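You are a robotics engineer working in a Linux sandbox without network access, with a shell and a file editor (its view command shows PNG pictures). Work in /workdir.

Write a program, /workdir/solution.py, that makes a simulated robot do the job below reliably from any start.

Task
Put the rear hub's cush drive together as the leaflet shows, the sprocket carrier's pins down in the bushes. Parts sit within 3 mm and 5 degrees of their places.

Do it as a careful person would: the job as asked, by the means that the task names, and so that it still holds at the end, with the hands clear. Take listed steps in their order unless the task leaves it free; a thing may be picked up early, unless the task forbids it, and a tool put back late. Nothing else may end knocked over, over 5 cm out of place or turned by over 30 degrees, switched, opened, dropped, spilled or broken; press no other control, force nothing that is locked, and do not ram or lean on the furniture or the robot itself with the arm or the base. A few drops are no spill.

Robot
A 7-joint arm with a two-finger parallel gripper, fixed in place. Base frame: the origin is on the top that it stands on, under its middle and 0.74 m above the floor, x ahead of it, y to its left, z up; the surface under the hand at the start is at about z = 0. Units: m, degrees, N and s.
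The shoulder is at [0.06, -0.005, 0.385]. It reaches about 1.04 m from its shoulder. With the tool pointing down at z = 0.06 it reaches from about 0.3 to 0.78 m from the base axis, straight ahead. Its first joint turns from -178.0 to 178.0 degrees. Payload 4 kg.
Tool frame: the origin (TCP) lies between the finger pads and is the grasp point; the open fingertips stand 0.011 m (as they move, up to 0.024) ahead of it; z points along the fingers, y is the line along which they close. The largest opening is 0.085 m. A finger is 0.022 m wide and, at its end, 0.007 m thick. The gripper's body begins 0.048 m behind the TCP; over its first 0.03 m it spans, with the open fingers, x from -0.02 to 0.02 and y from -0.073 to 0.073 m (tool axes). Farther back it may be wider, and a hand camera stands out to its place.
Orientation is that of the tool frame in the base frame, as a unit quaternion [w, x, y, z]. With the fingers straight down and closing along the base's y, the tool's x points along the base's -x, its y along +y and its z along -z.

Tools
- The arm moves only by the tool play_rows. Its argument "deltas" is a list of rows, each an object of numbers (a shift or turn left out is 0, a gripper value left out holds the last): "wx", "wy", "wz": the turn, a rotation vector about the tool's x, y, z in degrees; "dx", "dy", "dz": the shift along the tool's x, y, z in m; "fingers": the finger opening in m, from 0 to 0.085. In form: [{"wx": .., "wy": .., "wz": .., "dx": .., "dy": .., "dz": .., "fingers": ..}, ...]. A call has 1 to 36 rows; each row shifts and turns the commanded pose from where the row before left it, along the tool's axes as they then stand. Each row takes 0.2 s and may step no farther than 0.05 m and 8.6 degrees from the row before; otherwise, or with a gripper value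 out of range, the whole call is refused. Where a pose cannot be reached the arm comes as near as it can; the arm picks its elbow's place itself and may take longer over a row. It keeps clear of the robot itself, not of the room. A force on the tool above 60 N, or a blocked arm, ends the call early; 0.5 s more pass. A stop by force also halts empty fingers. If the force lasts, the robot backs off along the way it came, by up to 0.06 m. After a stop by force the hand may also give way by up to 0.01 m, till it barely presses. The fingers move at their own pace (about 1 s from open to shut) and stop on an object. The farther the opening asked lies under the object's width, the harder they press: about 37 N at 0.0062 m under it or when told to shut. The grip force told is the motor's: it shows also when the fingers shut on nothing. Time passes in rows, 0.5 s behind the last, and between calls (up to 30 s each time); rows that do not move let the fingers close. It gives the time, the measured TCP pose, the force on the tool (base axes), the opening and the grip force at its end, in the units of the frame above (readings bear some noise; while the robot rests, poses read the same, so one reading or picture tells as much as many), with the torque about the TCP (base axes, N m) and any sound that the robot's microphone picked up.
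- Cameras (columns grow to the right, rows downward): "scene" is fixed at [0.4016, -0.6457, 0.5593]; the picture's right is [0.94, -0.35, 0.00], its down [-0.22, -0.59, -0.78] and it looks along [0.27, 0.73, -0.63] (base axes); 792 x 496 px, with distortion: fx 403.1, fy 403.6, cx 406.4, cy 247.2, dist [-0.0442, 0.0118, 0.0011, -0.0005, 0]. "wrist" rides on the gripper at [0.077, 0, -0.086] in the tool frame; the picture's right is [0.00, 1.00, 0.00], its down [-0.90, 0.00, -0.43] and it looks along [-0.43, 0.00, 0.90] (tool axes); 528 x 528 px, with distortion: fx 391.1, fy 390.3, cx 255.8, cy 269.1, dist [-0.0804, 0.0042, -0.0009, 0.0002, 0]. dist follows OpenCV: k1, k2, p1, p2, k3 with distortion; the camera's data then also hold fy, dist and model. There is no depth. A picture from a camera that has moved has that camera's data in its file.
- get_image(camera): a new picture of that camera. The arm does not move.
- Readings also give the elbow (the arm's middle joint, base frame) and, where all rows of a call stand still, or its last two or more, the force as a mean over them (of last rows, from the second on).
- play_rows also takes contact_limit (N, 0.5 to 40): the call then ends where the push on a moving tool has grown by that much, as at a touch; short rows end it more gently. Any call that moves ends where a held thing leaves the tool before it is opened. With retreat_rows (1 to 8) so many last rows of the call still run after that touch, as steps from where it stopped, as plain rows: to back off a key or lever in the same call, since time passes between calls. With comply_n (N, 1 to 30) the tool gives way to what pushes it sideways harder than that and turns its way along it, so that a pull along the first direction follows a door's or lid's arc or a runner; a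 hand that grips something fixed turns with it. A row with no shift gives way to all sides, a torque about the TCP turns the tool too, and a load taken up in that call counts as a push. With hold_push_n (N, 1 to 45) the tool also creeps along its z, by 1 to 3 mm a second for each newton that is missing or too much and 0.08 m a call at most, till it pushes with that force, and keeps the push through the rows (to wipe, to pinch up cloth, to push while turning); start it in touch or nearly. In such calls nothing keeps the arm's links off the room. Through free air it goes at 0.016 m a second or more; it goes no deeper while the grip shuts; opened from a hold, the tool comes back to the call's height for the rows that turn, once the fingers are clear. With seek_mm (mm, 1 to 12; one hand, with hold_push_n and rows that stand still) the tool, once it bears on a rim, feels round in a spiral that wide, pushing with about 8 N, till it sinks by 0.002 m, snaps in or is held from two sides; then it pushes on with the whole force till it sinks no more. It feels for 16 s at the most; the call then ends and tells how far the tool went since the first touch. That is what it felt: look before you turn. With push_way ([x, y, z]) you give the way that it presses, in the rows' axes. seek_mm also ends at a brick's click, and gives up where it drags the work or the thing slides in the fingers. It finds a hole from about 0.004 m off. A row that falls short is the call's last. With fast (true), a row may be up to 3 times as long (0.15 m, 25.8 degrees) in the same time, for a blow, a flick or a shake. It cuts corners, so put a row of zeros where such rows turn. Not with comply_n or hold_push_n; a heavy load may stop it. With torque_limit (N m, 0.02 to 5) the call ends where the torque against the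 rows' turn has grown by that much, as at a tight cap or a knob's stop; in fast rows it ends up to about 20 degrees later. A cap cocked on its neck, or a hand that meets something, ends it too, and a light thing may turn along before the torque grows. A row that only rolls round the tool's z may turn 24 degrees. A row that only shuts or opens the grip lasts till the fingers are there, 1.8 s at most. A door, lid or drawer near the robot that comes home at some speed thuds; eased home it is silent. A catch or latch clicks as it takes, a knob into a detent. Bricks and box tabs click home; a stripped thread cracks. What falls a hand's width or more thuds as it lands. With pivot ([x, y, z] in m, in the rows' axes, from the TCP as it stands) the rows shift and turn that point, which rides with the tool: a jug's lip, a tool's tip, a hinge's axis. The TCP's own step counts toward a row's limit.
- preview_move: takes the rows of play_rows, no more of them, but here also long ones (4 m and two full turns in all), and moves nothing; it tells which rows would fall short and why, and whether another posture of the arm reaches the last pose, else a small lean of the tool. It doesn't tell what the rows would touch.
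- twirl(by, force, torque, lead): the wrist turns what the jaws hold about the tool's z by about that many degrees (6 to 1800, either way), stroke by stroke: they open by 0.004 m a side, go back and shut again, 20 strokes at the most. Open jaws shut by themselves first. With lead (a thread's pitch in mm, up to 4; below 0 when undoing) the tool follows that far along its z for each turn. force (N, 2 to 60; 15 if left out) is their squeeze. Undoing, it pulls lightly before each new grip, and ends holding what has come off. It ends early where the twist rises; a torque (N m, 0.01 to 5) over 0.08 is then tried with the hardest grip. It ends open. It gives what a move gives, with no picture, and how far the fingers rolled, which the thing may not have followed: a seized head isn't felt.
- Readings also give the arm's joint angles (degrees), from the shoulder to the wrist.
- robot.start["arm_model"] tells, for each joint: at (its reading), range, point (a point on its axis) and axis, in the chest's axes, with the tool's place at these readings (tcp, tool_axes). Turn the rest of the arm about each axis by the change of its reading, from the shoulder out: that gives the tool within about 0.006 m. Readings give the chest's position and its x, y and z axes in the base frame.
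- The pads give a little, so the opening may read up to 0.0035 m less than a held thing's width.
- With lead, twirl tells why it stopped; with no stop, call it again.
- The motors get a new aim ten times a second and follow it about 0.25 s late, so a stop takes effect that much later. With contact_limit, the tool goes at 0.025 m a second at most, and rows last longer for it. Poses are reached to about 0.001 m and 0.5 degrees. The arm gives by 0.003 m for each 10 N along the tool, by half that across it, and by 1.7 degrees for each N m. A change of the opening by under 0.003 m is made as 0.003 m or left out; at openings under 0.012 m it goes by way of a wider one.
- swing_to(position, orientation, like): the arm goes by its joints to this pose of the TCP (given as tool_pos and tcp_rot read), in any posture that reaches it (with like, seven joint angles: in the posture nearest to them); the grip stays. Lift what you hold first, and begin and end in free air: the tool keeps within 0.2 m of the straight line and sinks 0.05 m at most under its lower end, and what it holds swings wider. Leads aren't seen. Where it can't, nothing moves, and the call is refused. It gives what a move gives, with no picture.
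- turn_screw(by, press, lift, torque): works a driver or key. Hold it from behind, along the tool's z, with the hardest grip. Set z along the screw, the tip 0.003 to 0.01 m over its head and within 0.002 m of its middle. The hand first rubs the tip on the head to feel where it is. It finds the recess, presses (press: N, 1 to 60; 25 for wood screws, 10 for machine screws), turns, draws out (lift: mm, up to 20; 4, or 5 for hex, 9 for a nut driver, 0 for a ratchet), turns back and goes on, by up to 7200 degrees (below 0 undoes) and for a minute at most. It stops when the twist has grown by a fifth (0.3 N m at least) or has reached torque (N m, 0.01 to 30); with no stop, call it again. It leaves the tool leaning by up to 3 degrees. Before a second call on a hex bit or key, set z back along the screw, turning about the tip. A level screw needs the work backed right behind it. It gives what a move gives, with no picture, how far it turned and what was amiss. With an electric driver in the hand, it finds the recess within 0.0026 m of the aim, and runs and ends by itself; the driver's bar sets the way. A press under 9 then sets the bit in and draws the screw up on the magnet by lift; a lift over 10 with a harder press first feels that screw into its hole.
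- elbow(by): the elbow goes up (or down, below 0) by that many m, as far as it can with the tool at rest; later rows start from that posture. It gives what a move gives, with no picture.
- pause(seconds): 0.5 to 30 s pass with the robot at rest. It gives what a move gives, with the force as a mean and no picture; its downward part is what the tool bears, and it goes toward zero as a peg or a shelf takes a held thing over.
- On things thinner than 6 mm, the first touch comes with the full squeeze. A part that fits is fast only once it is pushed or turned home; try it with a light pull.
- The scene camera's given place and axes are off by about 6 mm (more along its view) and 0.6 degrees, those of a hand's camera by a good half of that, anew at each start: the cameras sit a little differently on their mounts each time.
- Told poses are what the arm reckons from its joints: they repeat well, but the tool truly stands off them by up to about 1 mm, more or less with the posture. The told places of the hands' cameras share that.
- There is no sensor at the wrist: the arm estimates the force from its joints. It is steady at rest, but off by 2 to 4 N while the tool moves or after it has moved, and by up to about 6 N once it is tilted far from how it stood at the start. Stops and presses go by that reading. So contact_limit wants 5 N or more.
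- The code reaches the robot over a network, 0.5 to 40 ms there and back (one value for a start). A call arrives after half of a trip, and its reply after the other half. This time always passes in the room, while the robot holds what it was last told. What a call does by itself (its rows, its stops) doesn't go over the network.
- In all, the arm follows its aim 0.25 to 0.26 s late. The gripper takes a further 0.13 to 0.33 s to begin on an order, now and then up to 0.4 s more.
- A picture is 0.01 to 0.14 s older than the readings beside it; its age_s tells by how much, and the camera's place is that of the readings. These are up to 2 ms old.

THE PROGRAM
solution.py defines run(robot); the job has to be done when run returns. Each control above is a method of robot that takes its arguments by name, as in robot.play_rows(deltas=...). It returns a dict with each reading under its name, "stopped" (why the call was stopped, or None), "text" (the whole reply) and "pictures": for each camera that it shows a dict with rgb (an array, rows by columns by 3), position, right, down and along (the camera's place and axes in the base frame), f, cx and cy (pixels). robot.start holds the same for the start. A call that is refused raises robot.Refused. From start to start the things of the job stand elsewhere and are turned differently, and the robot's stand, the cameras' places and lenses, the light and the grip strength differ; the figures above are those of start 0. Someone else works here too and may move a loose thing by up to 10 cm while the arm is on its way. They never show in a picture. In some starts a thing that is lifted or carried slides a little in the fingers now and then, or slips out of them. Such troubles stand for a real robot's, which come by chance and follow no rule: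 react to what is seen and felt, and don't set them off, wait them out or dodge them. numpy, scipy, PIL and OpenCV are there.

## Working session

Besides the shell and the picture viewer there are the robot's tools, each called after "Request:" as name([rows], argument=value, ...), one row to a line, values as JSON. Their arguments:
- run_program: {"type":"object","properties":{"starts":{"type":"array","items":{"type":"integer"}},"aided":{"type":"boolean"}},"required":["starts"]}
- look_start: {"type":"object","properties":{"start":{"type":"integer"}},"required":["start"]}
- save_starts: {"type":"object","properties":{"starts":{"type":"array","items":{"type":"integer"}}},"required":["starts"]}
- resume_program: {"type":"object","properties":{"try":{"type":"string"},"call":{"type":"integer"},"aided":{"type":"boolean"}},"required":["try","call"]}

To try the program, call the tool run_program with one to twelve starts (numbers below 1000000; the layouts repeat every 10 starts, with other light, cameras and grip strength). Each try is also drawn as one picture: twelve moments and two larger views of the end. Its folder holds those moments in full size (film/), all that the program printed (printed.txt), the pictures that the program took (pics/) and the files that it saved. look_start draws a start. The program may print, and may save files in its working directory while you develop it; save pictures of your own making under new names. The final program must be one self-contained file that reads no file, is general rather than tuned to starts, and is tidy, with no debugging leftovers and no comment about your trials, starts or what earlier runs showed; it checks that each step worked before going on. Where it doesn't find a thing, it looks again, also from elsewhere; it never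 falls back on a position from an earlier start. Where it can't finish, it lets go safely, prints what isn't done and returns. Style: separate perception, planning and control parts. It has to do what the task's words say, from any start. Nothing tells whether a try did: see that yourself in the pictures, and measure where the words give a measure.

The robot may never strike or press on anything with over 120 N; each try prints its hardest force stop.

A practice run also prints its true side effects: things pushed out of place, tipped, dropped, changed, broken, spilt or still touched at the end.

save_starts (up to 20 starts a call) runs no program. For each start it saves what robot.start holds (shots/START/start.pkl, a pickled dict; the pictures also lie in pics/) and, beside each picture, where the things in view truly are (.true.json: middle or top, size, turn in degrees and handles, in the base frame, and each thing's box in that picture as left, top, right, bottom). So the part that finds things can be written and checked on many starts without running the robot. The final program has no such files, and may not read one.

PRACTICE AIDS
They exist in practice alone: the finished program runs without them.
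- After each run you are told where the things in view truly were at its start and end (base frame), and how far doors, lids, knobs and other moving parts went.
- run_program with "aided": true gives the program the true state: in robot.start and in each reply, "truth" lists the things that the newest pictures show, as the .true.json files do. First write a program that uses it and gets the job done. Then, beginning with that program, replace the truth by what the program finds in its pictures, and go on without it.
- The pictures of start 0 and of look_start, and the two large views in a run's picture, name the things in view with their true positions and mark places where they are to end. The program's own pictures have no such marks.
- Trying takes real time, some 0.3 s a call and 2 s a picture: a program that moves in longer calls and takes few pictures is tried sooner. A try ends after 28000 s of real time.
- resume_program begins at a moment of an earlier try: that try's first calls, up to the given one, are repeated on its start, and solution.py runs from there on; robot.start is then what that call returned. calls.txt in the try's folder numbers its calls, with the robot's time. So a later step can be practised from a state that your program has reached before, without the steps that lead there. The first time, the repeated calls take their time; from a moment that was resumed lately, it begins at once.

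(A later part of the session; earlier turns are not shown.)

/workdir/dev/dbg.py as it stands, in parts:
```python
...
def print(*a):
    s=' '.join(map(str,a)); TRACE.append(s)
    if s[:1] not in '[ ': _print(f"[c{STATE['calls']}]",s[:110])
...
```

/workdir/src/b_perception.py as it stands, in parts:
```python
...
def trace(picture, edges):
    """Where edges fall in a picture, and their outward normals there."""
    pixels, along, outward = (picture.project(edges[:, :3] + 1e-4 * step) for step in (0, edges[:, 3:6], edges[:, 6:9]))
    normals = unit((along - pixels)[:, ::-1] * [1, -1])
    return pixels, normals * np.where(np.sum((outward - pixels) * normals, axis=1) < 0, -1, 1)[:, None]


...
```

View /workdir/pics/sheet.png

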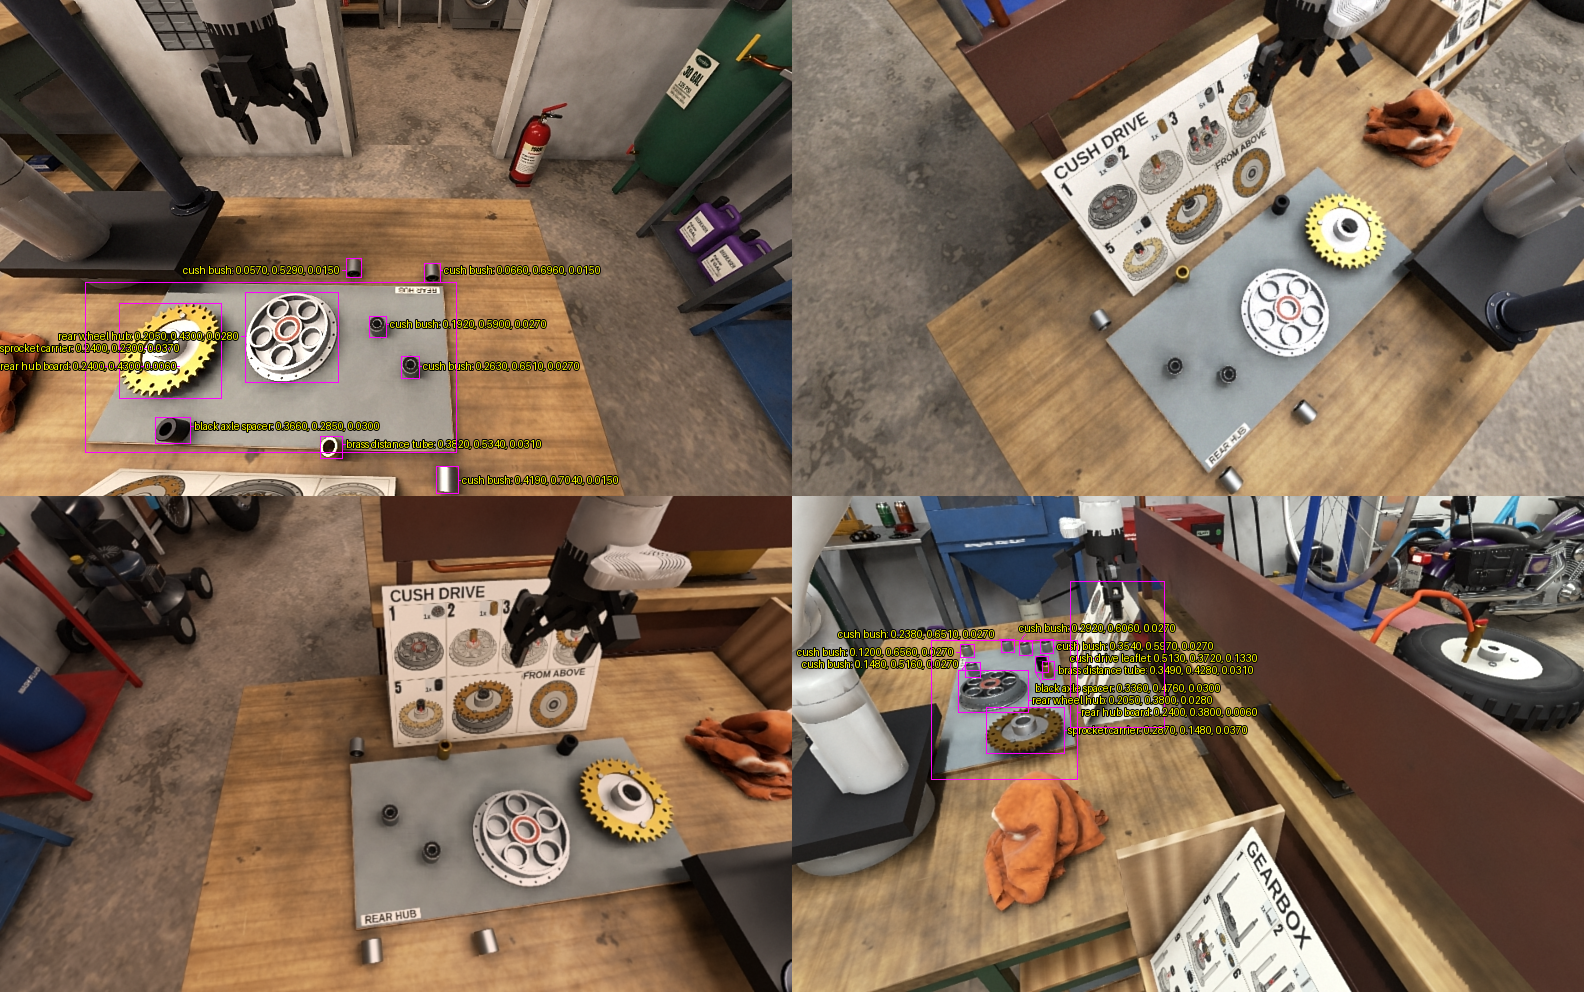

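```bash
cd /workdir; grep -l "near the robot's body" runs/*/printed.txt runs/*/trace.txt 2>/dev/null; echo; python3 - <<'E'
import pickle,glob,re
for f in sorted(glob.glob('/workdir/runs/*/trace.txt')):
    t=open(f).read()
    n=t.count("meet the robot's body")
    L=pickle.load(open(f[:-9]+'log.pkl','rb')) if glob.glob(f[:-9]+'log.pkl') else []
    print(f.split('/')[-2],n,[round(x,2) for x in L[0]['pos']] if L and 'pos' in L[0] else '', end=' | ')
E
cp solution.py backup/tmp_debug.py
cat > solution.py <<'E'
import numpy as np
def show(tag,r):
    print(tag, r['tool_pos'], r['joint angles'], r['elbow'], r['stopped'])
def run(robot):
    show('start',robot.start)
    # tool x = -X, y = +Y, z = -Z
    for name,row in dict(up=dict(dz=-.04),up1=dict(dz=-.005),down=dict(dz=.04),px=dict(dx=-.04),mx=dict(dx=.04),py=dict(dy=.04),my=dict(dy=-.04)).items():
        print(name, robot.preview_move(deltas=[row])['text'][:300])
    r=robot.play_rows(deltas=[dict(dz=0.0)]*4); show('still',r)
    r=robot.play_rows(deltas=[dict(dz=-0.005)]*4); show('up',r); print(r['text'])
    r=robot.play_rows(deltas=[dict(dx=-0.005)]*4); show('px',r)
    r=robot.play_rows(deltas=[dict(dz=-0.005)]*4); show('up',r)
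    r=robot.play_rows(deltas=[dict(dx=-0.02)]*4); show('px',r)
    r=robot.play_rows(deltas=[dict(dz=-0.005)]*4); show('up',r)
E
```

```text
runs/021_start652/printed.txt
runs/020_start656/trace.txt
runs/021_start652/trace.txt
runs/021_start656/trace.txt

011_start101 0 [0.29, 0.41, 0.47] | 011_start103 0 [0.29, 0.41, 0.47] | 011_start104 0 [0.4, 0.24, 0.45] | 011_start107 0 [0.42, 0.21, 0.45] | 011_start108 0 [0.19, 0.42, 0.47] | 011_start109 0 [0.29, 0.46, 0.47] | 012_start200 0 [0.19, 0.4, 0.45] | 012_start202 0 [0.34, 0.31, 0.45] | 012_start203 800 [0.01, 0.42, 0.45] | 012_start208 0 [0.37, 0.29, 0.45] | 013_start301 0 [0.19, 0.4, 0.45] | 013_start303 0 [0.25, 0.37, 0.45] | 013_start304 0 [0.42, 0.21, 0.45] | 013_start305 0 [-0.0, 0.42, 0.45] | 013_start306 0 [-0.1, 0.4, 0.45] | 013_start307 0 [0.24, 0.37, 0.45] | 013_start309 0 [-0.13, 0.39, 0.45] | 014_start400 0 [0.13, 0.41, 0.45] | 014_start406 0 [0.18, 0.4, 0.45] | 014_start407 0 [0.3, 0.34, 0.45] | 015_start410 0 [-0.03, 0.42, 0.45] | 015_start415 0 [0.02, 0.42, 0.45] | 015_start416 0 [0.15, 0.4, 0.45] | 015_start417 1 [0.42, 0.21, 0.45] | 016_start520 0 [-0.13, 0.38, 0.45] | 016_start521 0 [0.41, 0.22, 0.45] | 016_start522 0 [0.13, 0.41, 0.45] | 016_start523 0 [0.45, 0.13, 0.45] | 016_start524 0 [-0.09, 0.4, 0.45] | 016_start525 0 [0.17, 0.4, 0.45] | 016_start526 0 [-0.09, 0.4, 0.45] | 016_start527 0 [0.3, 0.34, 0.45] | 016_start528 0 [0.28, 0.36, 0.45] | 016_start529 0 [-0.12, 0.39, 0.45] | 018_start631 0 [0.36, 0.29, 0.45] | 018_start636 0 [0.03, 0.42, 0.45] | 018_start638 0 [-0.1, 0.4, 0.45] | 019_start638 0 [-0.1, 0.4, 0.45] | 019_start640 0 [0.09, 0.42, 0.45] | 019_start641 0 [-0.05, 0.41, 0.45] | 019_start642 0 [-0.02, 0.42, 0.45] | 019_start643 0 [0.23, 0.38, 0.45] | 019_start645 0 [0.26, 0.36, 0.45] |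 019_start646 0 [0.35, 0.3, 0.45] | 019_start647 0 [0.33, 0.32, 0.45] | 019_start648 0 [-0.06, 0.41, 0.45] | 019_start658 0 [0.14, 0.4, 0.45] | 020_start650 0 [0.44, 0.18, 0.45] | 020_start651 0 [0.43, 0.2, 0.45] | 020_start655 0 [0.39, 0.24, 0.45] | 020_start656 43 [-0.27, 0.29, 0.45] | 020_start657 0 [0.32, 0.32, 0.45] | 021_start652 0  | 021_start653 0 [0.35, 0.29, 0.45] | 021_start654 0 [0.19, 0.4, 0.45] | 021_start656 0 [-0.27, 0.29, 0.45] | 021_start659 0 [0.22, 0.39, 0.45] | 
```

Request:
run_program(starts=[652,11,15,23,9,10,28], aided=true)

```text
start 652: the program ran to its end; ended at 8 s after 13 calls; force stops 0; side effects: none; picture: runs/024_start652/film.png
truly, at the start (base frame, m): brass distance tube middle [0.382, 0.534, 0.031], turned 87.0 degrees; cush bush middle [0.057, 0.529, 0.015], turned 93.0 degrees; cush bush middle [0.066, 0.696, 0.015], turned -89.0 degrees; cush bush middle [0.419, 0.704, 0.015], turned 87.0 degrees; cush bush middle [0.192, 0.59, 0.027], turned 101.0 degrees; cush bush middle [0.263, 0.651, 0.027], turned 27.0 degrees; sprocket carrier middle [0.24, 0.23, 0.037], turned -90.0 degrees; black axle spacer middle [0.366, 0.285, 0.03], turned -126.0 degrees; rear wheel hub middle [0.205, 0.43, 0.028], turned -90.0 degrees; rear hub board middle [0.24, 0.43, 0.006], turned -90.0 degrees
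truly, at the end (base frame, m): brass distance tube middle [0.382, 0.534, 0.031], turned 87.0 degrees; cush bush middle [0.057, 0.529, 0.015], turned 93.0 degrees; cush bush middle [0.066, 0.696, 0.015], turned -89.0 degrees; cush bush middle [0.419, 0.704, 0.015], turned 87.0 degrees; cush bush middle [0.192, 0.59, 0.027], turned 101.0 degrees; cush bush middle [0.263, 0.651, 0.027], turned 27.0 degrees; sprocket carrier middle [0.24, 0.23, 0.037], turned -90.0 degrees; black axle spacer middle [0.366, 0.285, 0.03], turned -126.0 degrees; rear wheel hub middle [0.205, 0.43, 0.028], turned -90.0 degrees; rear hub board middle [0.24, 0.43, 0.006], turned -90.0 degrees
start [0.0171, 0.4601, 0.3098] [90.4, 26.0, -7.0, 91.6, 3.5, 62.6, 81.7] [0.0639, 0.1841, 0.763] None
up every row is in reach
up1 every row is in reach
down every row is in reach
px every row is in reach
mx every row is in reach
py every row is in reach
my every row is in reach
still [0.017, 0.4601, 0.3098] [90.4, 26.0, -7.0, 91.6, 3.5, 62.5, 81.7] [0.0639, 0.1841, 0.763] None
up [0.0172, 0.4603, 0.3301] [89.0, 24.9, -9.1, 89.3, 4.2, 65.9, 81.0] [0.0691, 0.176, 0.767] None
t: 2.9
tool_pos: [0.0172, 0.4603, 0.3301]
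tcp_rot: [0.0, 0.0, 1.0, 0.002]
wrist_force: [-0.9, 1.4, -1.7]
moment: [-0.23, -0.14, 0.01]
width: 0.0853
gripper_force: 0.1
joint angles: [89.0, 24.9, -9.1, 89.3, 4.2, 65.9, 81.0]
elbow: [0.0691, 0.176, 0.767]
joints allow a turn about the tool's z of: [0.0, -150.0]
chest position: [-0.0001, -0.0001, 0.3848]
chest axes: [[1.0, 0.0, 0.0], [0.0, 1.0, 0.0], [0.0, 0.0, 1.0]]
px [0.0366, 0.4603, 0.3295] [86.6, 24.8, -9.1, 89.7, 4.1, 65.7, 83.5] [0.076, 0.1752, 0.7671] None
up [0.0369, 0.4598, 0.3498] [86.3, 23.7, -9.4, 87.4, 4.0, 69.1, 83.6] [0.076, 0.168, 0.7701] None
px [0.1171, 0.4601, 0.3493] [76.7, 24.1, -8.9, 86.8, 3.8, 69.3, 93.9] [0.1049, 0.165, 0.769] None
up [0.1173, 0.4597, 0.3697] [76.5, 23.2, -9.2, 84.4, 3.8, 72.6, 93.8] [0.1039, 0.1591, 0.772] None

start 11: the program ran to its end; ended at 8 s after 13 calls; force stops 0; side effects: none; picture: runs/024_start11/film.png
truly, at the start (base frame, m): brass distance tube middle [0.402, 0.596, 0.031], turned -109.0 degrees; cush bush middle [0.224, 0.635, 0.027], turned -112.0 degrees; cush bush middle [0.465, 0.703, 0.015], turned -88.0 degrees; cush bush middle [0.211, 0.704, 0.027], turned -132.0 degrees; cush bush middle [0.176, 0.565, 0.027], turned 112.0 degrees; cush bush middle [0.365, 0.64, 0.027], turned -90.0 degrees; sprocket carrier middle [0.315, 0.209, 0.037], turned -172.0 degrees; black axle spacer middle [0.336, 0.578, 0.03], turned -8.0 degrees; rear wheel hub middle [0.255, 0.43, 0.028], turned -90.0 degrees; rear hub board middle [0.29, 0.43, 0.006], turned -90.0 degrees
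truly, at the end (base frame, m): brass distance tube middle [0.402, 0.596, 0.031], turned -109.0 degrees; cush bush middle [0.224, 0.635, 0.027], turned -112.0 degrees; cush bush middle [0.465, 0.703, 0.015], turned -88.0 degrees; cush bush middle [0.211, 0.704, 0.027], turned -132.0 degrees; cush bush middle [0.176, 0.565, 0.027], turned 112.0 degrees; cush bush middle [0.365, 0.64, 0.027], turned -90.0 degrees; sprocket carrier middle [0.315, 0.209, 0.037], turned -172.0 degrees; black axle spacer middle [0.336, 0.578, 0.03], turned -8.0 degrees; rear wheel hub middle [0.255, 0.43, 0.028], turned -90.0 degrees; rear hub board middle [0.29, 0.43, 0.006], turned -90.0 degrees
start [-0.0099, 0.4597, 0.2834] [92.4, 28.4, -9.0, 93.3, 5.0, 58.7, 77.0] [0.057, 0.199, 0.756] None
up every row is in reach
up1 every row is in reach
down every row is in reach
px every row is in reach
mx every row is in reach
py every row is in reach
my every row is in reach
still [-0.01, 0.4597, 0.2834] [92.4, 28.4, -9.0, 93.3, 5.0, 58.7, 77.0] [0.057, 0.199, 0.756] None
up [-0.0103, 0.4597, 0.3031] [89.6, 27.4, -13.3, 91.3, 6.9, 62.1, 75.2] [0.0673, 0.192, 0.7591] None
t: 3.0
tool_pos: [-0.0103, 0.4597, 0.3031]
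tcp_rot: [0.0, 0.001, 1.0, 0.0]
wrist_force: [-0.1, 2.4, 0.0]
moment: [-0.37, -0.11, 0.23]
width: 0.0851
gripper_force: 0.1
joint angles: [89.6, 27.4, -13.3, 91.3, 6.9, 62.1, 75.2]
elbow: [0.0673, 0.192, 0.7591]
joints allow a turn about the tool's z of: [0.0, -150.0]
chest position: [-0.0, 0.0001, 0.3849]
chest axes: [[1.0, 0.0, 0.0], [0.0, 1.0, 0.0], [0.0, 0.0, 1.0]]
px [0.0096, 0.4597, 0.3031] [87.1, 27.1, -13.4, 91.8, 6.8, 61.8, 77.7] [0.0752, 0.1901, 0.7599] None
up [0.0097, 0.4597, 0.3233] [86.8, 25.8, -13.8, 89.8, 6.6, 65.1, 77.9] [0.076, 0.1811, 0.764] None
px [0.0901, 0.4591, 0.3229] [76.8, 25.6, -13.6, 90.2, 6.3, 64.9, 88.2] [0.1072, 0.174, 0.765] None
up [0.0902, 0.4598, 0.3436] [76.7, 24.5, -13.9, 87.8, 6.2, 68.3, 88.3] [0.1049, 0.1668, 0.7683] None

start 15: the program ran to its end; ended at 6 s after 13 calls; force stops 0; side effects: none; picture: runs/024_start15/film.png
truly, at the start (base frame, m): brass distance tube middle [0.371, 0.343, 0.031], turned -37.0 degrees; cush bush middle [0.242, 0.575, 0.027], turned 162.0 degrees; cush bush middle [0.145, 0.566, 0.027], turned 149.0 degrees; cush bush middle [0.235, 0.702, 0.027], turned 93.0 degrees; cush bush middle [0.306, 0.759, 0.015], turned -177.0 degrees; cush bush middle [0.292, 0.647, 0.027], turned 66.0 degrees; sprocket carrier middle [0.24, 0.23, 0.037], turned -90.0 degrees; black axle spacer middle [0.38, 0.617, 0.03], turned -45.0 degrees; rear wheel hub middle [0.205, 0.43, 0.028], turned -90.0 degrees; rear hub board middle [0.24, 0.43, 0.006], turned -90.0 degrees
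truly, at the end (base frame, m): brass distance tube middle [0.371, 0.343, 0.031], turned -37.0 degrees; cush bush middle [0.242, 0.575, 0.027], turned 162.0 degrees; cush bush middle [0.145, 0.566, 0.027], turned 149.0 degrees; cush bush middle [0.235, 0.702, 0.027], turned 93.0 degrees; cush bush middle [0.306, 0.759, 0.015], turned -177.0 degrees; cush bush middle [0.292, 0.647, 0.027], turned 66.0 degrees; sprocket carrier middle [0.24, 0.23, 0.037], turned -90.0 degrees; black axle spacer middle [0.38, 0.617, 0.03], turned -45.0 degrees; rear wheel hub middle [0.205, 0.43, 0.028], turned -90.0 degrees; rear hub board middle [0.24, 0.43, 0.006], turned -90.0 degrees
start [-0.0326, 0.4583, 0.3492] [97.9, 24.5, -5.0, 86.0, 2.2, 69.6, 76.7] [0.041, 0.173, 0.7681] None
up every row is in reach
up1 every row is in reach
down every row is in reach
px every row is in reach
mx every row is in reach
py every row is in reach
my every row is in reach
still [-0.0327, 0.4583, 0.3492] [97.9, 24.5, -5.0, 86.0, 2.2, 69.6, 76.7] [0.041, 0.173, 0.7681] None
up [-0.0326, 0.4583, 0.3694] [97.7, 23.6, -5.4, 83.5, 2.2, 72.9, 76.7] [0.0432, 0.1669, 0.7711] None
t: 2.8
tool_pos: [-0.0326, 0.4583, 0.3694]
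tcp_rot: [0.0, 0.0, 1.0, 0.0]
wrist_force: [0.7, -0.4, -0.8]
moment: [0.29, 0.17, 0.15]
width: 0.0851
gripper_force: 0.0
joint angles: [97.7, 23.6, -5.4, 83.5, 2.2, 72.9, 76.7]
elbow: [0.0432, 0.1669, 0.7711]
joints allow a turn about the tool's z of: [0.0, -150.0]
chest position: [0.0001, 0.0, 0.3848]
chest axes: [[1.0, 0.0, 0.0], [0.0, 1.0, 0.0], [0.0, 0.0, 1.0]]
px [-0.0128, 0.4582, 0.3695] [96.9, 23.0, -2.9, 84.4, 1.2, 72.6, 80.0] [0.046, 0.163, 0.7721] None
up [-0.0127, 0.4583, 0.373] [96.8, 22.8, -3.0, 83.9, 1.2, 73.3, 80.0] [0.0459, 0.163, 0.7731] None
px [-0.0025, 0.4585, 0.3733] [97.3, 22.6, -0.5, 84.1, 0.1, 73.2, 82.2] [0.0449, 0.1608, 0.773] None
up [-0.0028, 0.4588, 0.3744] [97.3, 22.6, -0.5, 84.0, 0.2, 73.4, 82.2] [0.0449, 0.1608, 0.773] None

start 23: the program ran to its end; ended at 8 s after 13 calls; force stops 0; side effects: none; picture: runs/024_start23/film.png
truly, at the start (base frame, m): brass distance tube middle [0.454, 0.377, 0.013], turned 90.0 degrees; cush bush middle [0.308, 0.753, 0.015], turned -179.0 degrees; cush bush middle [0.191, 0.604, 0.027], turned -117.0 degrees; cush bush middle [0.377, 0.692, 0.027], turned 123.0 degrees; cush bush middle [0.123, 0.55, 0.015], turned 90.0 degrees; cush bush middle [0.365, 0.64, 0.027], turned -90.0 degrees; sprocket carrier middle [0.377, 0.191, 0.037], turned 177.0 degrees; black axle spacer middle [0.382, 0.373, 0.03], turned 25.0 degrees; rear wheel hub middle [0.255, 0.43, 0.028], turned -90.0 degrees
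truly, at the end (base frame, m): brass distance tube middle [0.454, 0.377, 0.013], turned 90.0 degrees; cush bush middle [0.308, 0.753, 0.015], turned -179.0 degrees; cush bush middle [0.191, 0.604, 0.027], turned -117.0 degrees; cush bush middle [0.377, 0.692, 0.027], turned 123.0 degrees; cush bush middle [0.123, 0.55, 0.015], turned 90.0 degrees; cush bush middle [0.365, 0.64, 0.027], turned -90.0 degrees; sprocket carrier middle [0.377, 0.191, 0.037], turned 177.0 degrees; black axle spacer middle [0.382, 0.373, 0.03], turned 25.0 degrees; rear wheel hub middle [0.255, 0.43, 0.028], turned -90.0 degrees
start [-0.0197, 0.4594, 0.3633] [96.1, 23.7, -5.4, 84.6, 2.3, 71.8, 78.3] [0.048, 0.168, 0.77] None
up every row is in reach
up1 every row is in reach
down every row is in reach
px every row is in reach
mx every row is in reach
py every row is in reach
my every row is in reach
still [-0.0198, 0.4594, 0.3633] [96.1, 23.7, -5.4, 84.6, 2.3, 71.8, 78.3] [0.048, 0.168, 0.77] None
up [-0.0196, 0.4589, 0.3836] [95.9, 22.8, -5.7, 82.1, 2.3, 75.1, 78.3] [0.049, 0.1619, 0.7731] None
t: 2.7
tool_pos: [-0.0196, 0.4589, 0.3836]
tcp_rot: [0.0, 0.0, 1.0, 0.001]
wrist_force: [0.3, 0.3, 0.2]
moment: [0.09, -0.06, -0.08]
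width: 0.0851
gripper_force: 0.1
joint angles: [95.9, 22.8, -5.7, 82.1, 2.3, 75.1, 78.3]
elbow: [0.049, 0.1619, 0.7731]
joints allow a turn about the tool's z of: [10.0, -150.0]
chest position: [0.0, -0.0, 0.3846]
chest axes: [[1.0, 0.0, 0.0], [0.0, 1.0, 0.0], [0.0, 0.0, 1.0]]
px [0.0002, 0.4592, 0.3832] [93.5, 22.5, -5.6, 82.7, 2.2, 74.9, 80.8] [0.0561, 0.16, 0.7739] None
up [0.0002, 0.4592, 0.4031] [93.3, 21.8, -5.9, 79.9, 2.2, 78.3, 80.8] [0.056, 0.156, 0.7761] None
px [0.0803, 0.4592, 0.4036] [83.7, 21.3, -5.1, 80.5, 1.8, 78.2, 91.1] [0.082, 0.151, 0.7768] None
up [0.0804, 0.4595, 0.4242] [85.3, 20.7, -3.1, 77.5, 1.1, 81.7, 91.8] [0.078, 0.1479, 0.778] None

start 9: the program ran to its end; ended at 8 s after 13 calls; force stops 0; side effects: none; picture: runs/024_start9/film.png
truly, at the start (base frame, m): brass distance tube middle [0.422, 0.539, 0.031], turned 18.0 degrees; cush bush middle [0.244, 0.807, 0.015], turned -4.0 degrees; cush bush middle [0.167, 0.609, 0.027], turned 119.0 degrees; cush bush middle [0.319, 0.765, 0.027], turned 177.0 degrees; cush bush middle [0.151, 0.723, 0.027], turned -162.0 degrees; cush bush middle [0.314, 0.69, 0.027], turned -103.0 degrees; sprocket carrier middle [0.29, 0.28, 0.037], turned -90.0 degrees; black axle spacer middle [0.454, 0.307, 0.015], turned 89.0 degrees
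truly, at the end (base frame, m): brass distance tube middle [0.422, 0.539, 0.031], turned 18.0 degrees; cush bush middle [0.244, 0.807, 0.015], turned -4.0 degrees; cush bush middle [0.167, 0.609, 0.027], turned 119.0 degrees; cush bush middle [0.319, 0.765, 0.027], turned 177.0 degrees; cush bush middle [0.151, 0.723, 0.027], turned -162.0 degrees; cush bush middle [0.314, 0.69, 0.027], turned -103.0 degrees; sprocket carrier middle [0.29, 0.28, 0.037], turned -90.0 degrees; black axle spacer middle [0.454, 0.307, 0.015], turned 89.0 degrees
start [-0.1244, 0.4542, 0.3247] [97.6, 30.5, -23.1, 83.6, 12.4, 68.3, 57.6] [0.0381, 0.2101, 0.749] None
up every row is in reach
up1 every row is in reach
down every row is in reach
px every row is in reach
mx every row is in reach
py every row is in reach
my every row is in reach
still [-0.1245, 0.4542, 0.3247] [97.6, 30.5, -23.1, 83.6, 12.4, 68.3, 57.6] [0.0381, 0.2101, 0.749] None
up [-0.1241, 0.4541, 0.3444] [95.0, 30.2, -27.6, 81.4, 14.2, 71.8, 56.2] [0.0482, 0.2089, 0.7501] None
t: 2.6
tool_pos: [-0.1241, 0.4541, 0.3444]
tcp_rot: [0.0, 0.0, 1.0, 0.001]
wrist_force: [-0.7, -0.1, -2.9]
moment: [-0.13, -0.08, -0.02]
width: 0.0853
gripper_force: 0.1
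joint angles: [95.0, 30.2, -27.6, 81.4, 14.2, 71.8, 56.2]
elbow: [0.0482, 0.2089, 0.7501]
joints allow a turn about the tool's z of: [0.0, -160.0]
chest position: [0.0001, -0.0, 0.385]
chest axes: [[1.0, 0.0, 0.0], [0.0, 1.0, 0.0], [0.0, 0.0, 1.0]]
px [-0.1041, 0.4545, 0.3445] [92.4, 29.3, -27.7, 82.8, 13.9, 71.3, 58.4] [0.0582, 0.2029, 0.7529] None
up [-0.1042, 0.454, 0.3645] [91.2, 28.8, -30.0, 80.3, 14.4, 74.7, 58.0] [0.062, 0.2001, 0.7549] None
px [-0.0242, 0.4534, 0.3642] [80.4, 25.9, -30.3, 84.9, 13.2, 72.8, 67.8] [0.096, 0.177, 0.765] None
up [-0.0243, 0.4535, 0.3847] [80.4, 25.1, -30.6, 82.1, 12.8, 76.3, 68.2] [0.095, 0.1719, 0.7671] None

start 10: the program ran to its end; ended at 8 s after 13 calls; force stops 0; side effects: none; picture: runs/024_start10/film.png
truly, at the start (base frame, m): brass distance tube middle [0.349, 0.428, 0.031], turned -15.0 degrees; cush bush middle [0.292, 0.606, 0.027], turned -106.0 degrees; cush bush middle [0.12, 0.656, 0.027], turned 82.0 degrees; cush bush middle [0.238, 0.651, 0.027], turned 81.0 degrees; cush bush middle [0.148, 0.516, 0.027], turned 44.0 degrees; cush bush middle [0.354, 0.597, 0.027], turned -15.0 degrees; sprocket carrier middle [0.287, 0.148, 0.037], turned -171.0 degrees; black axle spacer middle [0.336, 0.476, 0.03], turned -90.0 degrees; rear wheel hub middle [0.205, 0.38, 0.028], turned -90.0 degrees
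truly, at the end (base frame, m): brass distance tube middle [0.349, 0.428, 0.031], turned -15.0 degrees; cush bush middle [0.292, 0.606, 0.027], turned -106.0 degrees; cush bush middle [0.12, 0.656, 0.027], turned 82.0 degrees; cush bush middle [0.238, 0.651, 0.027], turned 81.0 degrees; cush bush middle [0.148, 0.516, 0.027], turned 44.0 degrees; cush bush middle [0.354, 0.597, 0.027], turned -15.0 degrees; sprocket carrier middle [0.287, 0.148, 0.037], turned -171.0 degrees; black axle spacer middle [0.336, 0.476, 0.03], turned -90.0 degrees; rear wheel hub middle [0.205, 0.38, 0.028], turned -90.0 degrees; rear hub board middle [0.24, 0.38, 0.006], turned -90.0 degrees
start [-0.1281, 0.4009, 0.2875] [92.1, 29.2, -33.9, 96.7, 18.3, 59.7, 48.1] [0.0592, 0.202, 0.7539] None
up every row is in reach
up1 every row is in reach
down every row is in reach
px every row is in reach
mx every row is in reach
py every row is in reach
my every row is in reach
still [-0.1281, 0.4008, 0.2875] [92.1, 29.2, -33.9, 96.7, 18.3, 59.7, 48.1] [0.0592, 0.202, 0.7539] None
up [-0.1278, 0.4007, 0.3079] [90.4, 28.2, -36.4, 94.8, 18.3, 63.0, 48.0] [0.0649, 0.195, 0.758] None
t: 2.8
tool_pos: [-0.1278, 0.4007, 0.3079]
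tcp_rot: [-0.001, 0.0, 1.0, 0.001]
wrist_force: [-1.1, 0.0, -0.2]
moment: [0.11, -0.28, 0.08]
width: 0.0853
gripper_force: 0.0
joint angles: [90.4, 28.2, -36.4, 94.8, 18.3, 63.0, 48.0]
elbow: [0.0649, 0.195, 0.758]
joints allow a turn about the tool's z of: [0.0, -170.0]
chest position: [-0.0001, 0.0, 0.3847]
chest axes: [[1.0, 0.0, 0.0], [0.0, 1.0, 0.0], [0.0, 0.0, 1.0]]
px [-0.1082, 0.4002, 0.3071] [87.5, 27.3, -36.7, 96.4, 17.9, 62.3, 50.5] [0.0751, 0.1889, 0.7611] None
up [-0.1081, 0.4003, 0.3274] [86.9, 25.9, -37.4, 94.3, 16.9, 65.5, 51.4] [0.0759, 0.18, 0.765] None
px [-0.0278, 0.4004, 0.3274] [74.7, 22.7, -37.9, 98.7, 15.2, 63.7, 62.8] [0.1081, 0.1521, 0.7738] None
up [-0.0276, 0.4008, 0.3476] [74.2, 21.5, -38.4, 96.3, 14.3, 67.1, 63.7] [0.1072, 0.1429, 0.7783] None

start 28: the program ran to its end; ended at 7 s after 13 calls; force stops 0; side effects: none; picture: runs/024_start28/film.png
truly, at the start (base frame, m): brass distance tube middle [0.354, 0.614, 0.013], turned 90.0 degrees; cush bush middle [0.019, 0.692, 0.015], turned 88.0 degrees; cush bush middle [0.182, 0.567, 0.027], turned -55.0 degrees; cush bush middle [0.121, 0.71, 0.027], turned -111.0 degrees; cush bush middle [0.114, 0.601, 0.027], turned -25.0 degrees; cush bush middle [0.265, 0.64, 0.027], turned -90.0 degrees; sprocket carrier middle [0.242, 0.151, 0.036], turned 106.0 degrees; black axle spacer middle [0.354, 0.335, 0.015], turned 89.0 degrees; rear wheel hub middle [0.155, 0.43, 0.028], turned -90.0 degrees; rear hub board middle [0.19, 0.43, 0.006], turned -90.0 degrees
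truly, at the end (base frame, m): brass distance tube middle [0.354, 0.614, 0.013], turned 90.0 degrees; cush bush middle [0.019, 0.692, 0.015], turned 88.0 degrees; cush bush middle [0.182, 0.567, 0.027], turned -55.0 degrees; cush bush middle [0.121, 0.71, 0.027], turned -111.0 degrees; cush bush middle [0.114, 0.601, 0.027], turned -25.0 degrees; cush bush middle [0.265, 0.64, 0.027], turned -90.0 degrees; sprocket carrier middle [0.242, 0.151, 0.036], turned 106.0 degrees; black axle spacer middle [0.354, 0.335, 0.015], turned 89.0 degrees; rear wheel hub middle [0.155, 0.43, 0.028], turned -90.0 degrees; rear hub board middle [0.19, 0.43, 0.006], turned -90.0 degrees
start [-0.1147, 0.4111, 0.2643] [96.1, 29.7, -24.6, 98.2, 14.6, 55.2, 53.7] [0.0438, 0.206, 0.752] None
up every row is in reach
up1 every row is in reach
down every row is in reach
px every row is in reach
mx every row is in reach
py every row is in reach
my every row is in reach
still [-0.1148, 0.411, 0.2642] [96.1, 29.7, -24.6, 98.2, 14.6, 55.2, 53.7] [0.0438, 0.206, 0.752] None
up [-0.1148, 0.4111, 0.2643] [96.1, 29.7, -24.7, 98.2, 14.6, 55.2, 53.7] [0.0438, 0.206, 0.752] stopped in row 1: the arm was blocked (arm near the robot's body); the commanded pose is now the measured one
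t: 2.0
tool_pos: [-0.1148, 0.4111, 0.2643]
tcp_rot: [0.0, 0.0, 1.0, 0.0]
wrist_force: [0.3, 0.0, 0.4]
moment: [-0.05, 0.07, -0.03]
width: 0.0853
gripper_force: 0.0
joint angles: [96.1, 29.7, -24.7, 98.2, 14.6, 55.2, 53.7]
elbow: [0.0438, 0.206, 0.752]
joints allow a turn about the tool's z of: [0.0, -170.0]
chest position: [-0.0001, -0.0001, 0.3846]
chest axes: [[1.0, 0.0, 0.0], [0.0, 1.0, 0.0], [0.0, 0.0, 1.0]]
stops so far: 1
stopped in row 1: the arm was blocked (arm near the robot's body); the commanded pose is now the measured one
px [-0.0949, 0.4106, 0.2638] [92.1, 29.3, -26.8, 99.7, 15.6, 54.8, 54.9] [0.059, 0.2031, 0.7529] None
up [-0.0953, 0.4106, 0.2661] [92.1, 29.1, -26.9, 99.5, 15.6, 55.1, 55.0] [0.0591, 0.2019, 0.7541] stopped in row 2: the arm was blocked (arm near the robot's body); the commanded pose is now the measured one
px [-0.0146, 0.4109, 0.2665] [80.4, 26.7, -27.6, 103.6, 14.9, 53.3, 65.5] [0.097, 0.183, 0.7619] None
up [-0.015, 0.4102, 0.2866] [79.8, 25.0, -28.4, 101.8, 14.0, 56.7, 66.2] [0.0972, 0.1708, 0.7669] None
```

```bash
cd /workdir; cat > solution.py <<'E'
import numpy as np
from scipy.spatial.transform import Rotation
def show(tag,r):
    print(tag, r['tool_pos'], r['joint angles'], r['elbow'], r['stopped'])
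def go(robot,p,z,x,like):
    z=np.array(z,float); z/=np.linalg.norm(z); x=np.array(x,float); x-=z*(x@z); x/=np.linalg.norm(x)
    q=Rotation.from_matrix(np.column_stack([x,np.cross(z,x),z])).as_quat()
    try:
        r=robot.swing_to(position=p,orientation=[q[3],*q[:3]],like=like); show('swing',r); return True
    except robot.Refused as e: print('refused',e)
def run(robot):
    show('start',robot.start); print(robot.start['pictures']['scene']['position'])
    go(robot,[.48,0.,.40],[0,0,-1],[1,0,0],[0,18,0,92,0,70,0])
    if go(robot,[.45,-.1,.62],[-.3,1,.1],[0,0,-1],[-30,30,0,70,-90,90,0]): robot.get_image(camera='wrist')
    if go(robot,[.40,-.1,.62],[-.8,.8,-.1],[0,0,-1],[-30,30,0,70,-90,90,0]): robot.get_image(camera='wrist')
E
```

```text
(no output)
```

Request:
run_program(starts=[652,15,28,0], aided=true)

```text
start 652: the program ran to its end; ended at 5 s after 3 calls; force stops 0; side effects: none; picture: runs/025_start652/film.png
truly, at the start (base frame, m): brass distance tube middle [0.382, 0.534, 0.031], turned 87.0 degrees; cush bush middle [0.057, 0.529, 0.015], turned 93.0 degrees; cush bush middle [0.066, 0.696, 0.015], turned -89.0 degrees; cush bush middle [0.419, 0.704, 0.015], turned 87.0 degrees; cush bush middle [0.192, 0.59, 0.027], turned 101.0 degrees; cush bush middle [0.263, 0.651, 0.027], turned 27.0 degrees; sprocket carrier middle [0.24, 0.23, 0.037], turned -90.0 degrees; black axle spacer middle [0.366, 0.285, 0.03], turned -126.0 degrees; rear wheel hub middle [0.205, 0.43, 0.028], turned -90.0 degrees; rear hub board middle [0.24, 0.43, 0.006], turned -90.0 degrees
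truly, at the end (base frame, m): brass distance tube middle [0.382, 0.534, 0.031], turned 87.0 degrees; cush bush middle [0.057, 0.529, 0.015], turned 93.0 degrees; cush bush middle [0.066, 0.696, 0.015], turned -89.0 degrees; cush bush middle [0.419, 0.704, 0.015], turned 87.0 degrees; cush bush middle [0.192, 0.59, 0.027], turned 101.0 degrees; cush bush middle [0.263, 0.651, 0.027], turned 27.0 degrees; sprocket carrier middle [0.24, 0.23, 0.037], turned -90.0 degrees; black axle spacer middle [0.366, 0.285, 0.03], turned -126.0 degrees; orange t-shirt middle [0.303, -0.102, 0.035], its own corners (two of the hem, then the upper outer ends) [[0.298, -0.183, 0.002], [0.28, -0.107, 0.001], [0.401, -0.086, 0.001], [0.23, -0.163, 0.003]], the middle of its top edge [0.356, -0.01, 0.002], 17% lying open
start [0.0171, 0.4601, 0.3098] [90.4, 26.0, -7.0, 91.6, 3.5, 62.6, 81.7] [0.0639, 0.1841, 0.763] None
[0.3966 0.65   0.5583]
swing [0.4801, -0.0004, 0.4005] [1.5, 15.9, 2.5, 88.7, -1.0, 75.4, 1.2] [0.1759, -0.0018, 0.7889] None
refused it found no way there; nothing moved
refused it found no way there; nothing moved

start 15: the program ran to its end; ended at 5 s after 3 calls; force stops 0; side effects: none; picture: runs/025_start15/film.png
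truly, at the start (base frame, m): brass distance tube middle [0.371, 0.343, 0.031], turned -37.0 degrees; cush bush middle [0.242, 0.575, 0.027], turned 162.0 degrees; cush bush middle [0.145, 0.566, 0.027], turned 149.0 degrees; cush bush middle [0.235, 0.702, 0.027], turned 93.0 degrees; cush bush middle [0.306, 0.759, 0.015], turned -177.0 degrees; cush bush middle [0.292, 0.647, 0.027], turned 66.0 degrees; sprocket carrier middle [0.24, 0.23, 0.037], turned -90.0 degrees; black axle spacer middle [0.38, 0.617, 0.03], turned -45.0 degrees; rear wheel hub middle [0.205, 0.43, 0.028], turned -90.0 degrees; rear hub board middle [0.24, 0.43, 0.006], turned -90.0 degrees
truly, at the end (base frame, m): brass distance tube middle [0.371, 0.343, 0.031], turned -37.0 degrees; cush bush middle [0.242, 0.575, 0.027], turned 162.0 degrees; cush bush middle [0.145, 0.566, 0.027], turned 149.0 degrees; cush bush middle [0.235, 0.702, 0.027], turned 93.0 degrees; cush bush middle [0.306, 0.759, 0.015], turned -177.0 degrees; cush bush middle [0.292, 0.647, 0.027], turned 66.0 degrees; sprocket carrier middle [0.24, 0.23, 0.037], turned -90.0 degrees; black axle spacer middle [0.38, 0.617, 0.03], turned -45.0 degrees; orange t-shirt middle [0.303, -0.102, 0.035], its own corners (two of the hem, then the upper outer ends) [[0.298, -0.183, 0.002], [0.28, -0.107, 0.001], [0.401, -0.086, 0.001], [0.23, -0.163, 0.003]], the middle of its top edge [0.356, -0.01, 0.002], 17% lying open
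start [-0.0326, 0.4583, 0.3492] [97.9, 24.5, -5.0, 86.0, 2.2, 69.6, 76.7] [0.041, 0.173, 0.7681] None
[0.398  0.4995 0.7175]
swing [0.4801, -0.0004, 0.3995] [0.1, 16.0, 0.6, 88.7, -0.3, 75.2, 0.4] [0.1759, -0.005, 0.789] None
refused it found no way there; nothing moved
refused it found no way there; nothing moved

start 28: the program ran to its end; ended at 5 s after 3 calls; force stops 0; side effects: none; picture: runs/025_start28/film.png
truly, at the start (base frame, m): brass distance tube middle [0.354, 0.614, 0.013], turned 90.0 degrees; cush bush middle [0.019, 0.692, 0.015], turned 88.0 degrees; cush bush middle [0.182, 0.567, 0.027], turned -55.0 degrees; cush bush middle [0.121, 0.71, 0.027], turned -111.0 degrees; cush bush middle [0.114, 0.601, 0.027], turned -25.0 degrees; cush bush middle [0.265, 0.64, 0.027], turned -90.0 degrees; sprocket carrier middle [0.242, 0.151, 0.036], turned 106.0 degrees; black axle spacer middle [0.354, 0.335, 0.015], turned 89.0 degrees; rear wheel hub middle [0.155, 0.43, 0.028], turned -90.0 degrees; rear hub board middle [0.19, 0.43, 0.006], turned -90.0 degrees
truly, at the end (base frame, m): brass distance tube middle [0.354, 0.614, 0.013], turned 90.0 degrees; cush bush middle [0.019, 0.692, 0.015], turned 88.0 degrees; cush bush middle [0.182, 0.567, 0.027], turned -55.0 degrees; cush bush middle [0.121, 0.71, 0.027], turned -111.0 degrees; cush bush middle [0.114, 0.601, 0.027], turned -25.0 degrees; cush bush middle [0.265, 0.64, 0.027], turned -90.0 degrees; sprocket carrier middle [0.242, 0.151, 0.036], turned 106.0 degrees; black axle spacer middle [0.354, 0.335, 0.015], turned 89.0 degrees; orange t-shirt middle [0.253, -0.102, 0.035], its own corners (two of the hem, then the upper outer ends) [[0.248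, -0.183, 0.002], [0.23, -0.107, 0.001], [0.351, -0.086, 0.001], [0.18, -0.163, 0.003]], the middle of its top edge [0.306, -0.01, 0.002], 17% lying open
start [-0.1147, 0.4111, 0.2643] [96.1, 29.7, -24.6, 98.2, 14.6, 55.2, 53.7] [0.0438, 0.206, 0.752] None
[0.3974 0.4988 0.7178]
swing [0.4807, -0.0004, 0.3999] [0.5, 16.2, 1.1, 88.5, -0.5, 75.5, 0.9] [0.177, -0.0041, 0.789] None
refused it found no way there; nothing moved
refused it found no way there; nothing moved

start 0: the program ran to its end; ended at 8 s after 3 calls; force stops 0; side effects: none; picture: runs/025_start0/film.png
truly, at the start (base frame, m): brass distance tube middle [0.349, 0.428, 0.031], turned -15.0 degrees; cush bush middle [0.292, 0.606, 0.027], turned -107.0 degrees; cush bush middle [0.12, 0.656, 0.027], turned 82.0 degrees; cush bush middle [0.238, 0.651, 0.027], turned 81.0 degrees; cush bush middle [0.148, 0.516, 0.027], turned 43.0 degrees; cush bush middle [0.354, 0.597, 0.027], turned -16.0 degrees; sprocket carrier middle [0.287, 0.148, 0.037], turned -171.0 degrees; black axle spacer middle [0.336, 0.476, 0.03], turned -90.0 degrees; cush drive leaflet middle [0.513, 0.372, 0.133], turned -91.0 degrees; rear hub board middle [0.24, 0.38, 0.006], turned -90.0 degrees; rear wheel hub middle [0.205, 0.38, 0.028], turned -90.0 degrees
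truly, at the end (base frame, m): brass distance tube middle [0.349, 0.428, 0.031], turned -15.0 degrees; cush bush middle [0.292, 0.606, 0.027], turned -107.0 degrees; cush bush middle [0.12, 0.656, 0.027], turned 82.0 degrees; cush bush middle [0.238, 0.651, 0.027], turned 81.0 degrees; cush bush middle [0.148, 0.516, 0.027], turned 43.0 degrees; cush bush middle [0.354, 0.597, 0.027], turned -16.0 degrees; sprocket carrier middle [0.287, 0.148, 0.037], turned -171.0 degrees; black axle spacer middle [0.336, 0.476, 0.03], turned -90.0 degrees; orange t-shirt middle [0.303, -0.152, 0.035], its own corners (two of the hem, then the upper outer ends) [[0.298, -0.233, 0.002], [0.28, -0.157, 0.001], [0.401, -0.136, 0.001], [0.23, -0.213, 0.003]], the middle of its top edge [0.356, -0.06, 0.002], 17% lying open
start [0.5145, 0.1756, 0.2715] [-2.7, 37.3, -39.2, 89.0, 25.5, 62.9, 137.5] [0.3109, -0.0191, 0.722] None
[ 0.4016 -0.6457  0.5593]
swing [0.4802, 0.0004, 0.4003] [0.1, 16.0, 0.4, 88.6, -0.2, 75.4, 0.3] [0.1759, -0.005, 0.7891] None
refused it found no way there; nothing moved
refused it found no way there; nothing moved
```

```bash
cd /workdir; cat > solution.py <<'E'
import numpy as np
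from scipy.spatial.transform import Rotation as R, Slerp
def show(tag,r):
    print(tag, r['tool_pos'], r['joint angles'], r['elbow'], r['stopped'])
def frame(z,x):
    z=np.array(z,float); z/=np.linalg.norm(z); x=np.array(x,float); x-=z*(x@z); x/=np.linalg.norm(x)
    return np.column_stack([x,np.cross(z,x),z])
def rows_to(robot,r,wrist,B,n=20):
    w,x,y,z=r['tcp_rot']; A=R.from_quat([x,y,z,w]).as_matrix(); w0=np.array(r['tool_pos'])-.31*A[:,2]
    S=Slerp([0,1],R.from_matrix([A,B]))(np.linspace(0,1,n+1)).as_matrix(); P=np.linspace(w0,wrist,n+1)+.31*S[:,:,2]
    rows=[dict(zip(('dx','dy','dz','wx','wy','wz'),map(float,np.r_[(P[i+1]-P[i])@S[i],R.from_matrix(S[i].T@S[i+1]).as_rotvec(degrees=True)]))) for i in range(n)]
    r=robot.play_rows(deltas=rows); show('rows',r); return r
def run(robot):
    print(robot.start['pictures']['scene']['position'])
    q=R.from_matrix(frame([0,0,-1],[1,0,0])).as_quat()
    r=robot.swing_to(position=[.48,0,.4],orientation=[q[3],*q[:3]],like=[0,18,0,92,0,70,0])
    r=rows_to(robot,r,[.42,-.25,.66],frame([0,1,.0],[1,0,0])); robot.get_image(camera='wrist')
    r=rows_to(robot,r,[.42,-.2,.66],frame([-.35,1,.1],[1,0,0]),8); robot.get_image(camera='wrist')
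E
```

```text
(no output)
```

Request:
run_program(starts=[652,15,23,12], aided=true)

```text
start 652: the program ran to its end; ended at 12 s after 5 calls; force stops 0; side effects: none; picture: runs/026_start652/film.png
truly, at the start (base frame, m): brass distance tube middle [0.382, 0.534, 0.031], turned 87.0 degrees; cush bush middle [0.057, 0.529, 0.015], turned 93.0 degrees; cush bush middle [0.066, 0.696, 0.015], turned -89.0 degrees; cush bush middle [0.419, 0.704, 0.015], turned 87.0 degrees; cush bush middle [0.192, 0.59, 0.027], turned 101.0 degrees; cush bush middle [0.263, 0.651, 0.027], turned 27.0 degrees; sprocket carrier middle [0.24, 0.23, 0.037], turned -90.0 degrees; black axle spacer middle [0.366, 0.285, 0.03], turned -126.0 degrees; rear wheel hub middle [0.205, 0.43, 0.028], turned -90.0 degrees; rear hub board middle [0.24, 0.43, 0.006], turned -90.0 degrees
truly, at the end (base frame, m): brass distance tube middle [0.382, 0.534, 0.031], turned 87.0 degrees; cush bush middle [0.057, 0.529, 0.015], turned 93.0 degrees; cush bush middle [0.066, 0.696, 0.015], turned -89.0 degrees; cush bush middle [0.419, 0.704, 0.015], turned 87.0 degrees; cush bush middle [0.192, 0.59, 0.027], turned 101.0 degrees; cush bush middle [0.263, 0.651, 0.027], turned 27.0 degrees; sprocket carrier middle [0.24, 0.23, 0.037], turned -90.0 degrees; black axle spacer middle [0.366, 0.285, 0.03], turned -126.0 degrees
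[0.3966 0.65   0.5583]
rows [0.4194, 0.0605, 0.6599] [-45.8, 21.1, -15.3, 91.6, -72.1, 116.7, 24.9] [0.1612, -0.1122, 0.778] None
rows [0.3181, 0.0906, 0.6893] [-65.2, 25.8, -52.4, 95.5, -64.2, 117.6, 22.0] [0.1278, -0.1649, 0.7662] None

start 15: the program ran to its end; ended at 12 s after 5 calls; force stops 0; side effects: none; picture: runs/026_start15/film.png
truly, at the start (base frame, m): brass distance tube middle [0.371, 0.343, 0.031], turned -37.0 degrees; cush bush middle [0.242, 0.575, 0.027], turned 162.0 degrees; cush bush middle [0.145, 0.566, 0.027], turned 149.0 degrees; cush bush middle [0.235, 0.702, 0.027], turned 93.0 degrees; cush bush middle [0.306, 0.759, 0.015], turned -177.0 degrees; cush bush middle [0.292, 0.647, 0.027], turned 66.0 degrees; sprocket carrier middle [0.24, 0.23, 0.037], turned -90.0 degrees; black axle spacer middle [0.38, 0.617, 0.03], turned -45.0 degrees; rear wheel hub middle [0.205, 0.43, 0.028], turned -90.0 degrees; rear hub board middle [0.24, 0.43, 0.006], turned -90.0 degrees
truly, at the end (base frame, m): brass distance tube middle [0.371, 0.343, 0.031], turned -37.0 degrees; cush bush middle [0.242, 0.575, 0.027], turned 162.0 degrees; cush bush middle [0.145, 0.566, 0.027], turned 149.0 degrees; cush bush middle [0.235, 0.702, 0.027], turned 93.0 degrees; cush bush middle [0.306, 0.759, 0.015], turned -177.0 degrees; cush bush middle [0.292, 0.647, 0.027], turned 66.0 degrees; sprocket carrier middle [0.24, 0.23, 0.037], turned -90.0 degrees; black axle spacer middle [0.38, 0.617, 0.03], turned -45.0 degrees
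[0.398  0.4995 0.7175]
rows [0.4203, 0.0609, 0.6603] [-45.6, 21.3, -15.3, 91.0, -72.0, 116.8, 24.6] [0.1621, -0.1119, 0.777] None
rows [0.3185, 0.0909, 0.6893] [-65.4, 25.6, -52.5, 95.3, -64.1, 117.5, 22.0] [0.1269, -0.164, 0.7671] None

start 23: the program ran to its end; ended at 12 s after 5 calls; force stops 0; side effects: none; picture: runs/026_start23/film.png
truly, at the start (base frame, m): brass distance tube middle [0.454, 0.377, 0.013], turned 90.0 degrees; cush bush middle [0.308, 0.753, 0.015], turned -179.0 degrees; cush bush middle [0.191, 0.604, 0.027], turned -117.0 degrees; cush bush middle [0.377, 0.692, 0.027], turned 123.0 degrees; cush bush middle [0.123, 0.55, 0.015], turned 90.0 degrees; cush bush middle [0.365, 0.64, 0.027], turned -90.0 degrees; sprocket carrier middle [0.377, 0.191, 0.037], turned 177.0 degrees; black axle spacer middle [0.382, 0.373, 0.03], turned 25.0 degrees; rear wheel hub middle [0.255, 0.43, 0.028], turned -90.0 degrees
truly, at the end (base frame, m): brass distance tube middle [0.454, 0.377, 0.013], turned 90.0 degrees; cush bush middle [0.308, 0.753, 0.015], turned -179.0 degrees; cush bush middle [0.191, 0.604, 0.027], turned -117.0 degrees; cush bush middle [0.377, 0.692, 0.027], turned 123.0 degrees; cush bush middle [0.123, 0.55, 0.015], turned 90.0 degrees; cush bush middle [0.365, 0.64, 0.027], turned -90.0 degrees; sprocket carrier middle [0.377, 0.191, 0.037], turned 177.0 degrees; black axle spacer middle [0.382, 0.373, 0.03], turned 25.0 degrees
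[0.2182 0.4999 0.7175]
rows [0.4201, 0.0616, 0.6598] [-44.4, 20.9, -13.4, 91.6, -72.5, 117.2, 25.1] [0.162, -0.1081, 0.7789] None
rows [0.3178, 0.0903, 0.6892] [-65.4, 25.7, -52.7, 95.1, -63.8, 117.6, 21.4] [0.1271, -0.165, 0.766] None

start 12: the program ran to its end; ended at 14 s after 5 calls; force stops 0; side effects: none; picture: runs/026_start12/film.png
truly, at the start (base frame, m): brass distance tube middle [0.382, 0.534, 0.031], turned 87.0 degrees; cush bush middle [0.057, 0.529, 0.015], turned 93.0 degrees; cush bush middle [0.066, 0.696, 0.015], turned -89.0 degrees; cush bush middle [0.419, 0.704, 0.015], turned 87.0 degrees; cush bush middle [0.192, 0.59, 0.027], turned 101.0 degrees; cush bush middle [0.263, 0.651, 0.027], turned 27.0 degrees; sprocket carrier middle [0.24, 0.23, 0.037], turned -90.0 degrees; black axle spacer middle [0.366, 0.285, 0.03], turned -126.0 degrees; cush drive leaflet middle [0.513, 0.42, 0.133], turned -90.0 degrees; rear hub board middle [0.24, 0.43, 0.006], turned -90.0 degrees; rear wheel hub middle [0.205, 0.43, 0.028], turned -90.0 degrees
truly, at the end (base frame, m): brass distance tube middle [0.382, 0.534, 0.031], turned 87.0 degrees; cush bush middle [0.057, 0.529, 0.015], turned 93.0 degrees; cush bush middle [0.066, 0.696, 0.015], turned -89.0 degrees; cush bush middle [0.419, 0.704, 0.015], turned 87.0 degrees; cush bush middle [0.192, 0.59, 0.027], turned 101.0 degrees; cush bush middle [0.263, 0.651, 0.027], turned 27.0 degrees; sprocket carrier middle [0.24, 0.23, 0.037], turned -90.0 degrees; black axle spacer middle [0.366, 0.285, 0.03], turned -126.0 degrees
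[0.0533 0.6496 0.5582]
rows [0.4201, 0.0603, 0.6601] [-44.2, 21.0, -13.1, 91.3, -72.5, 117.5, 24.8] [0.163, -0.1081, 0.778] None
rows [0.3185, 0.0913, 0.6888] [-65.4, 25.5, -52.2, 95.9, -64.3, 117.5, 22.3] [0.1271, -0.164, 0.7671] None
```

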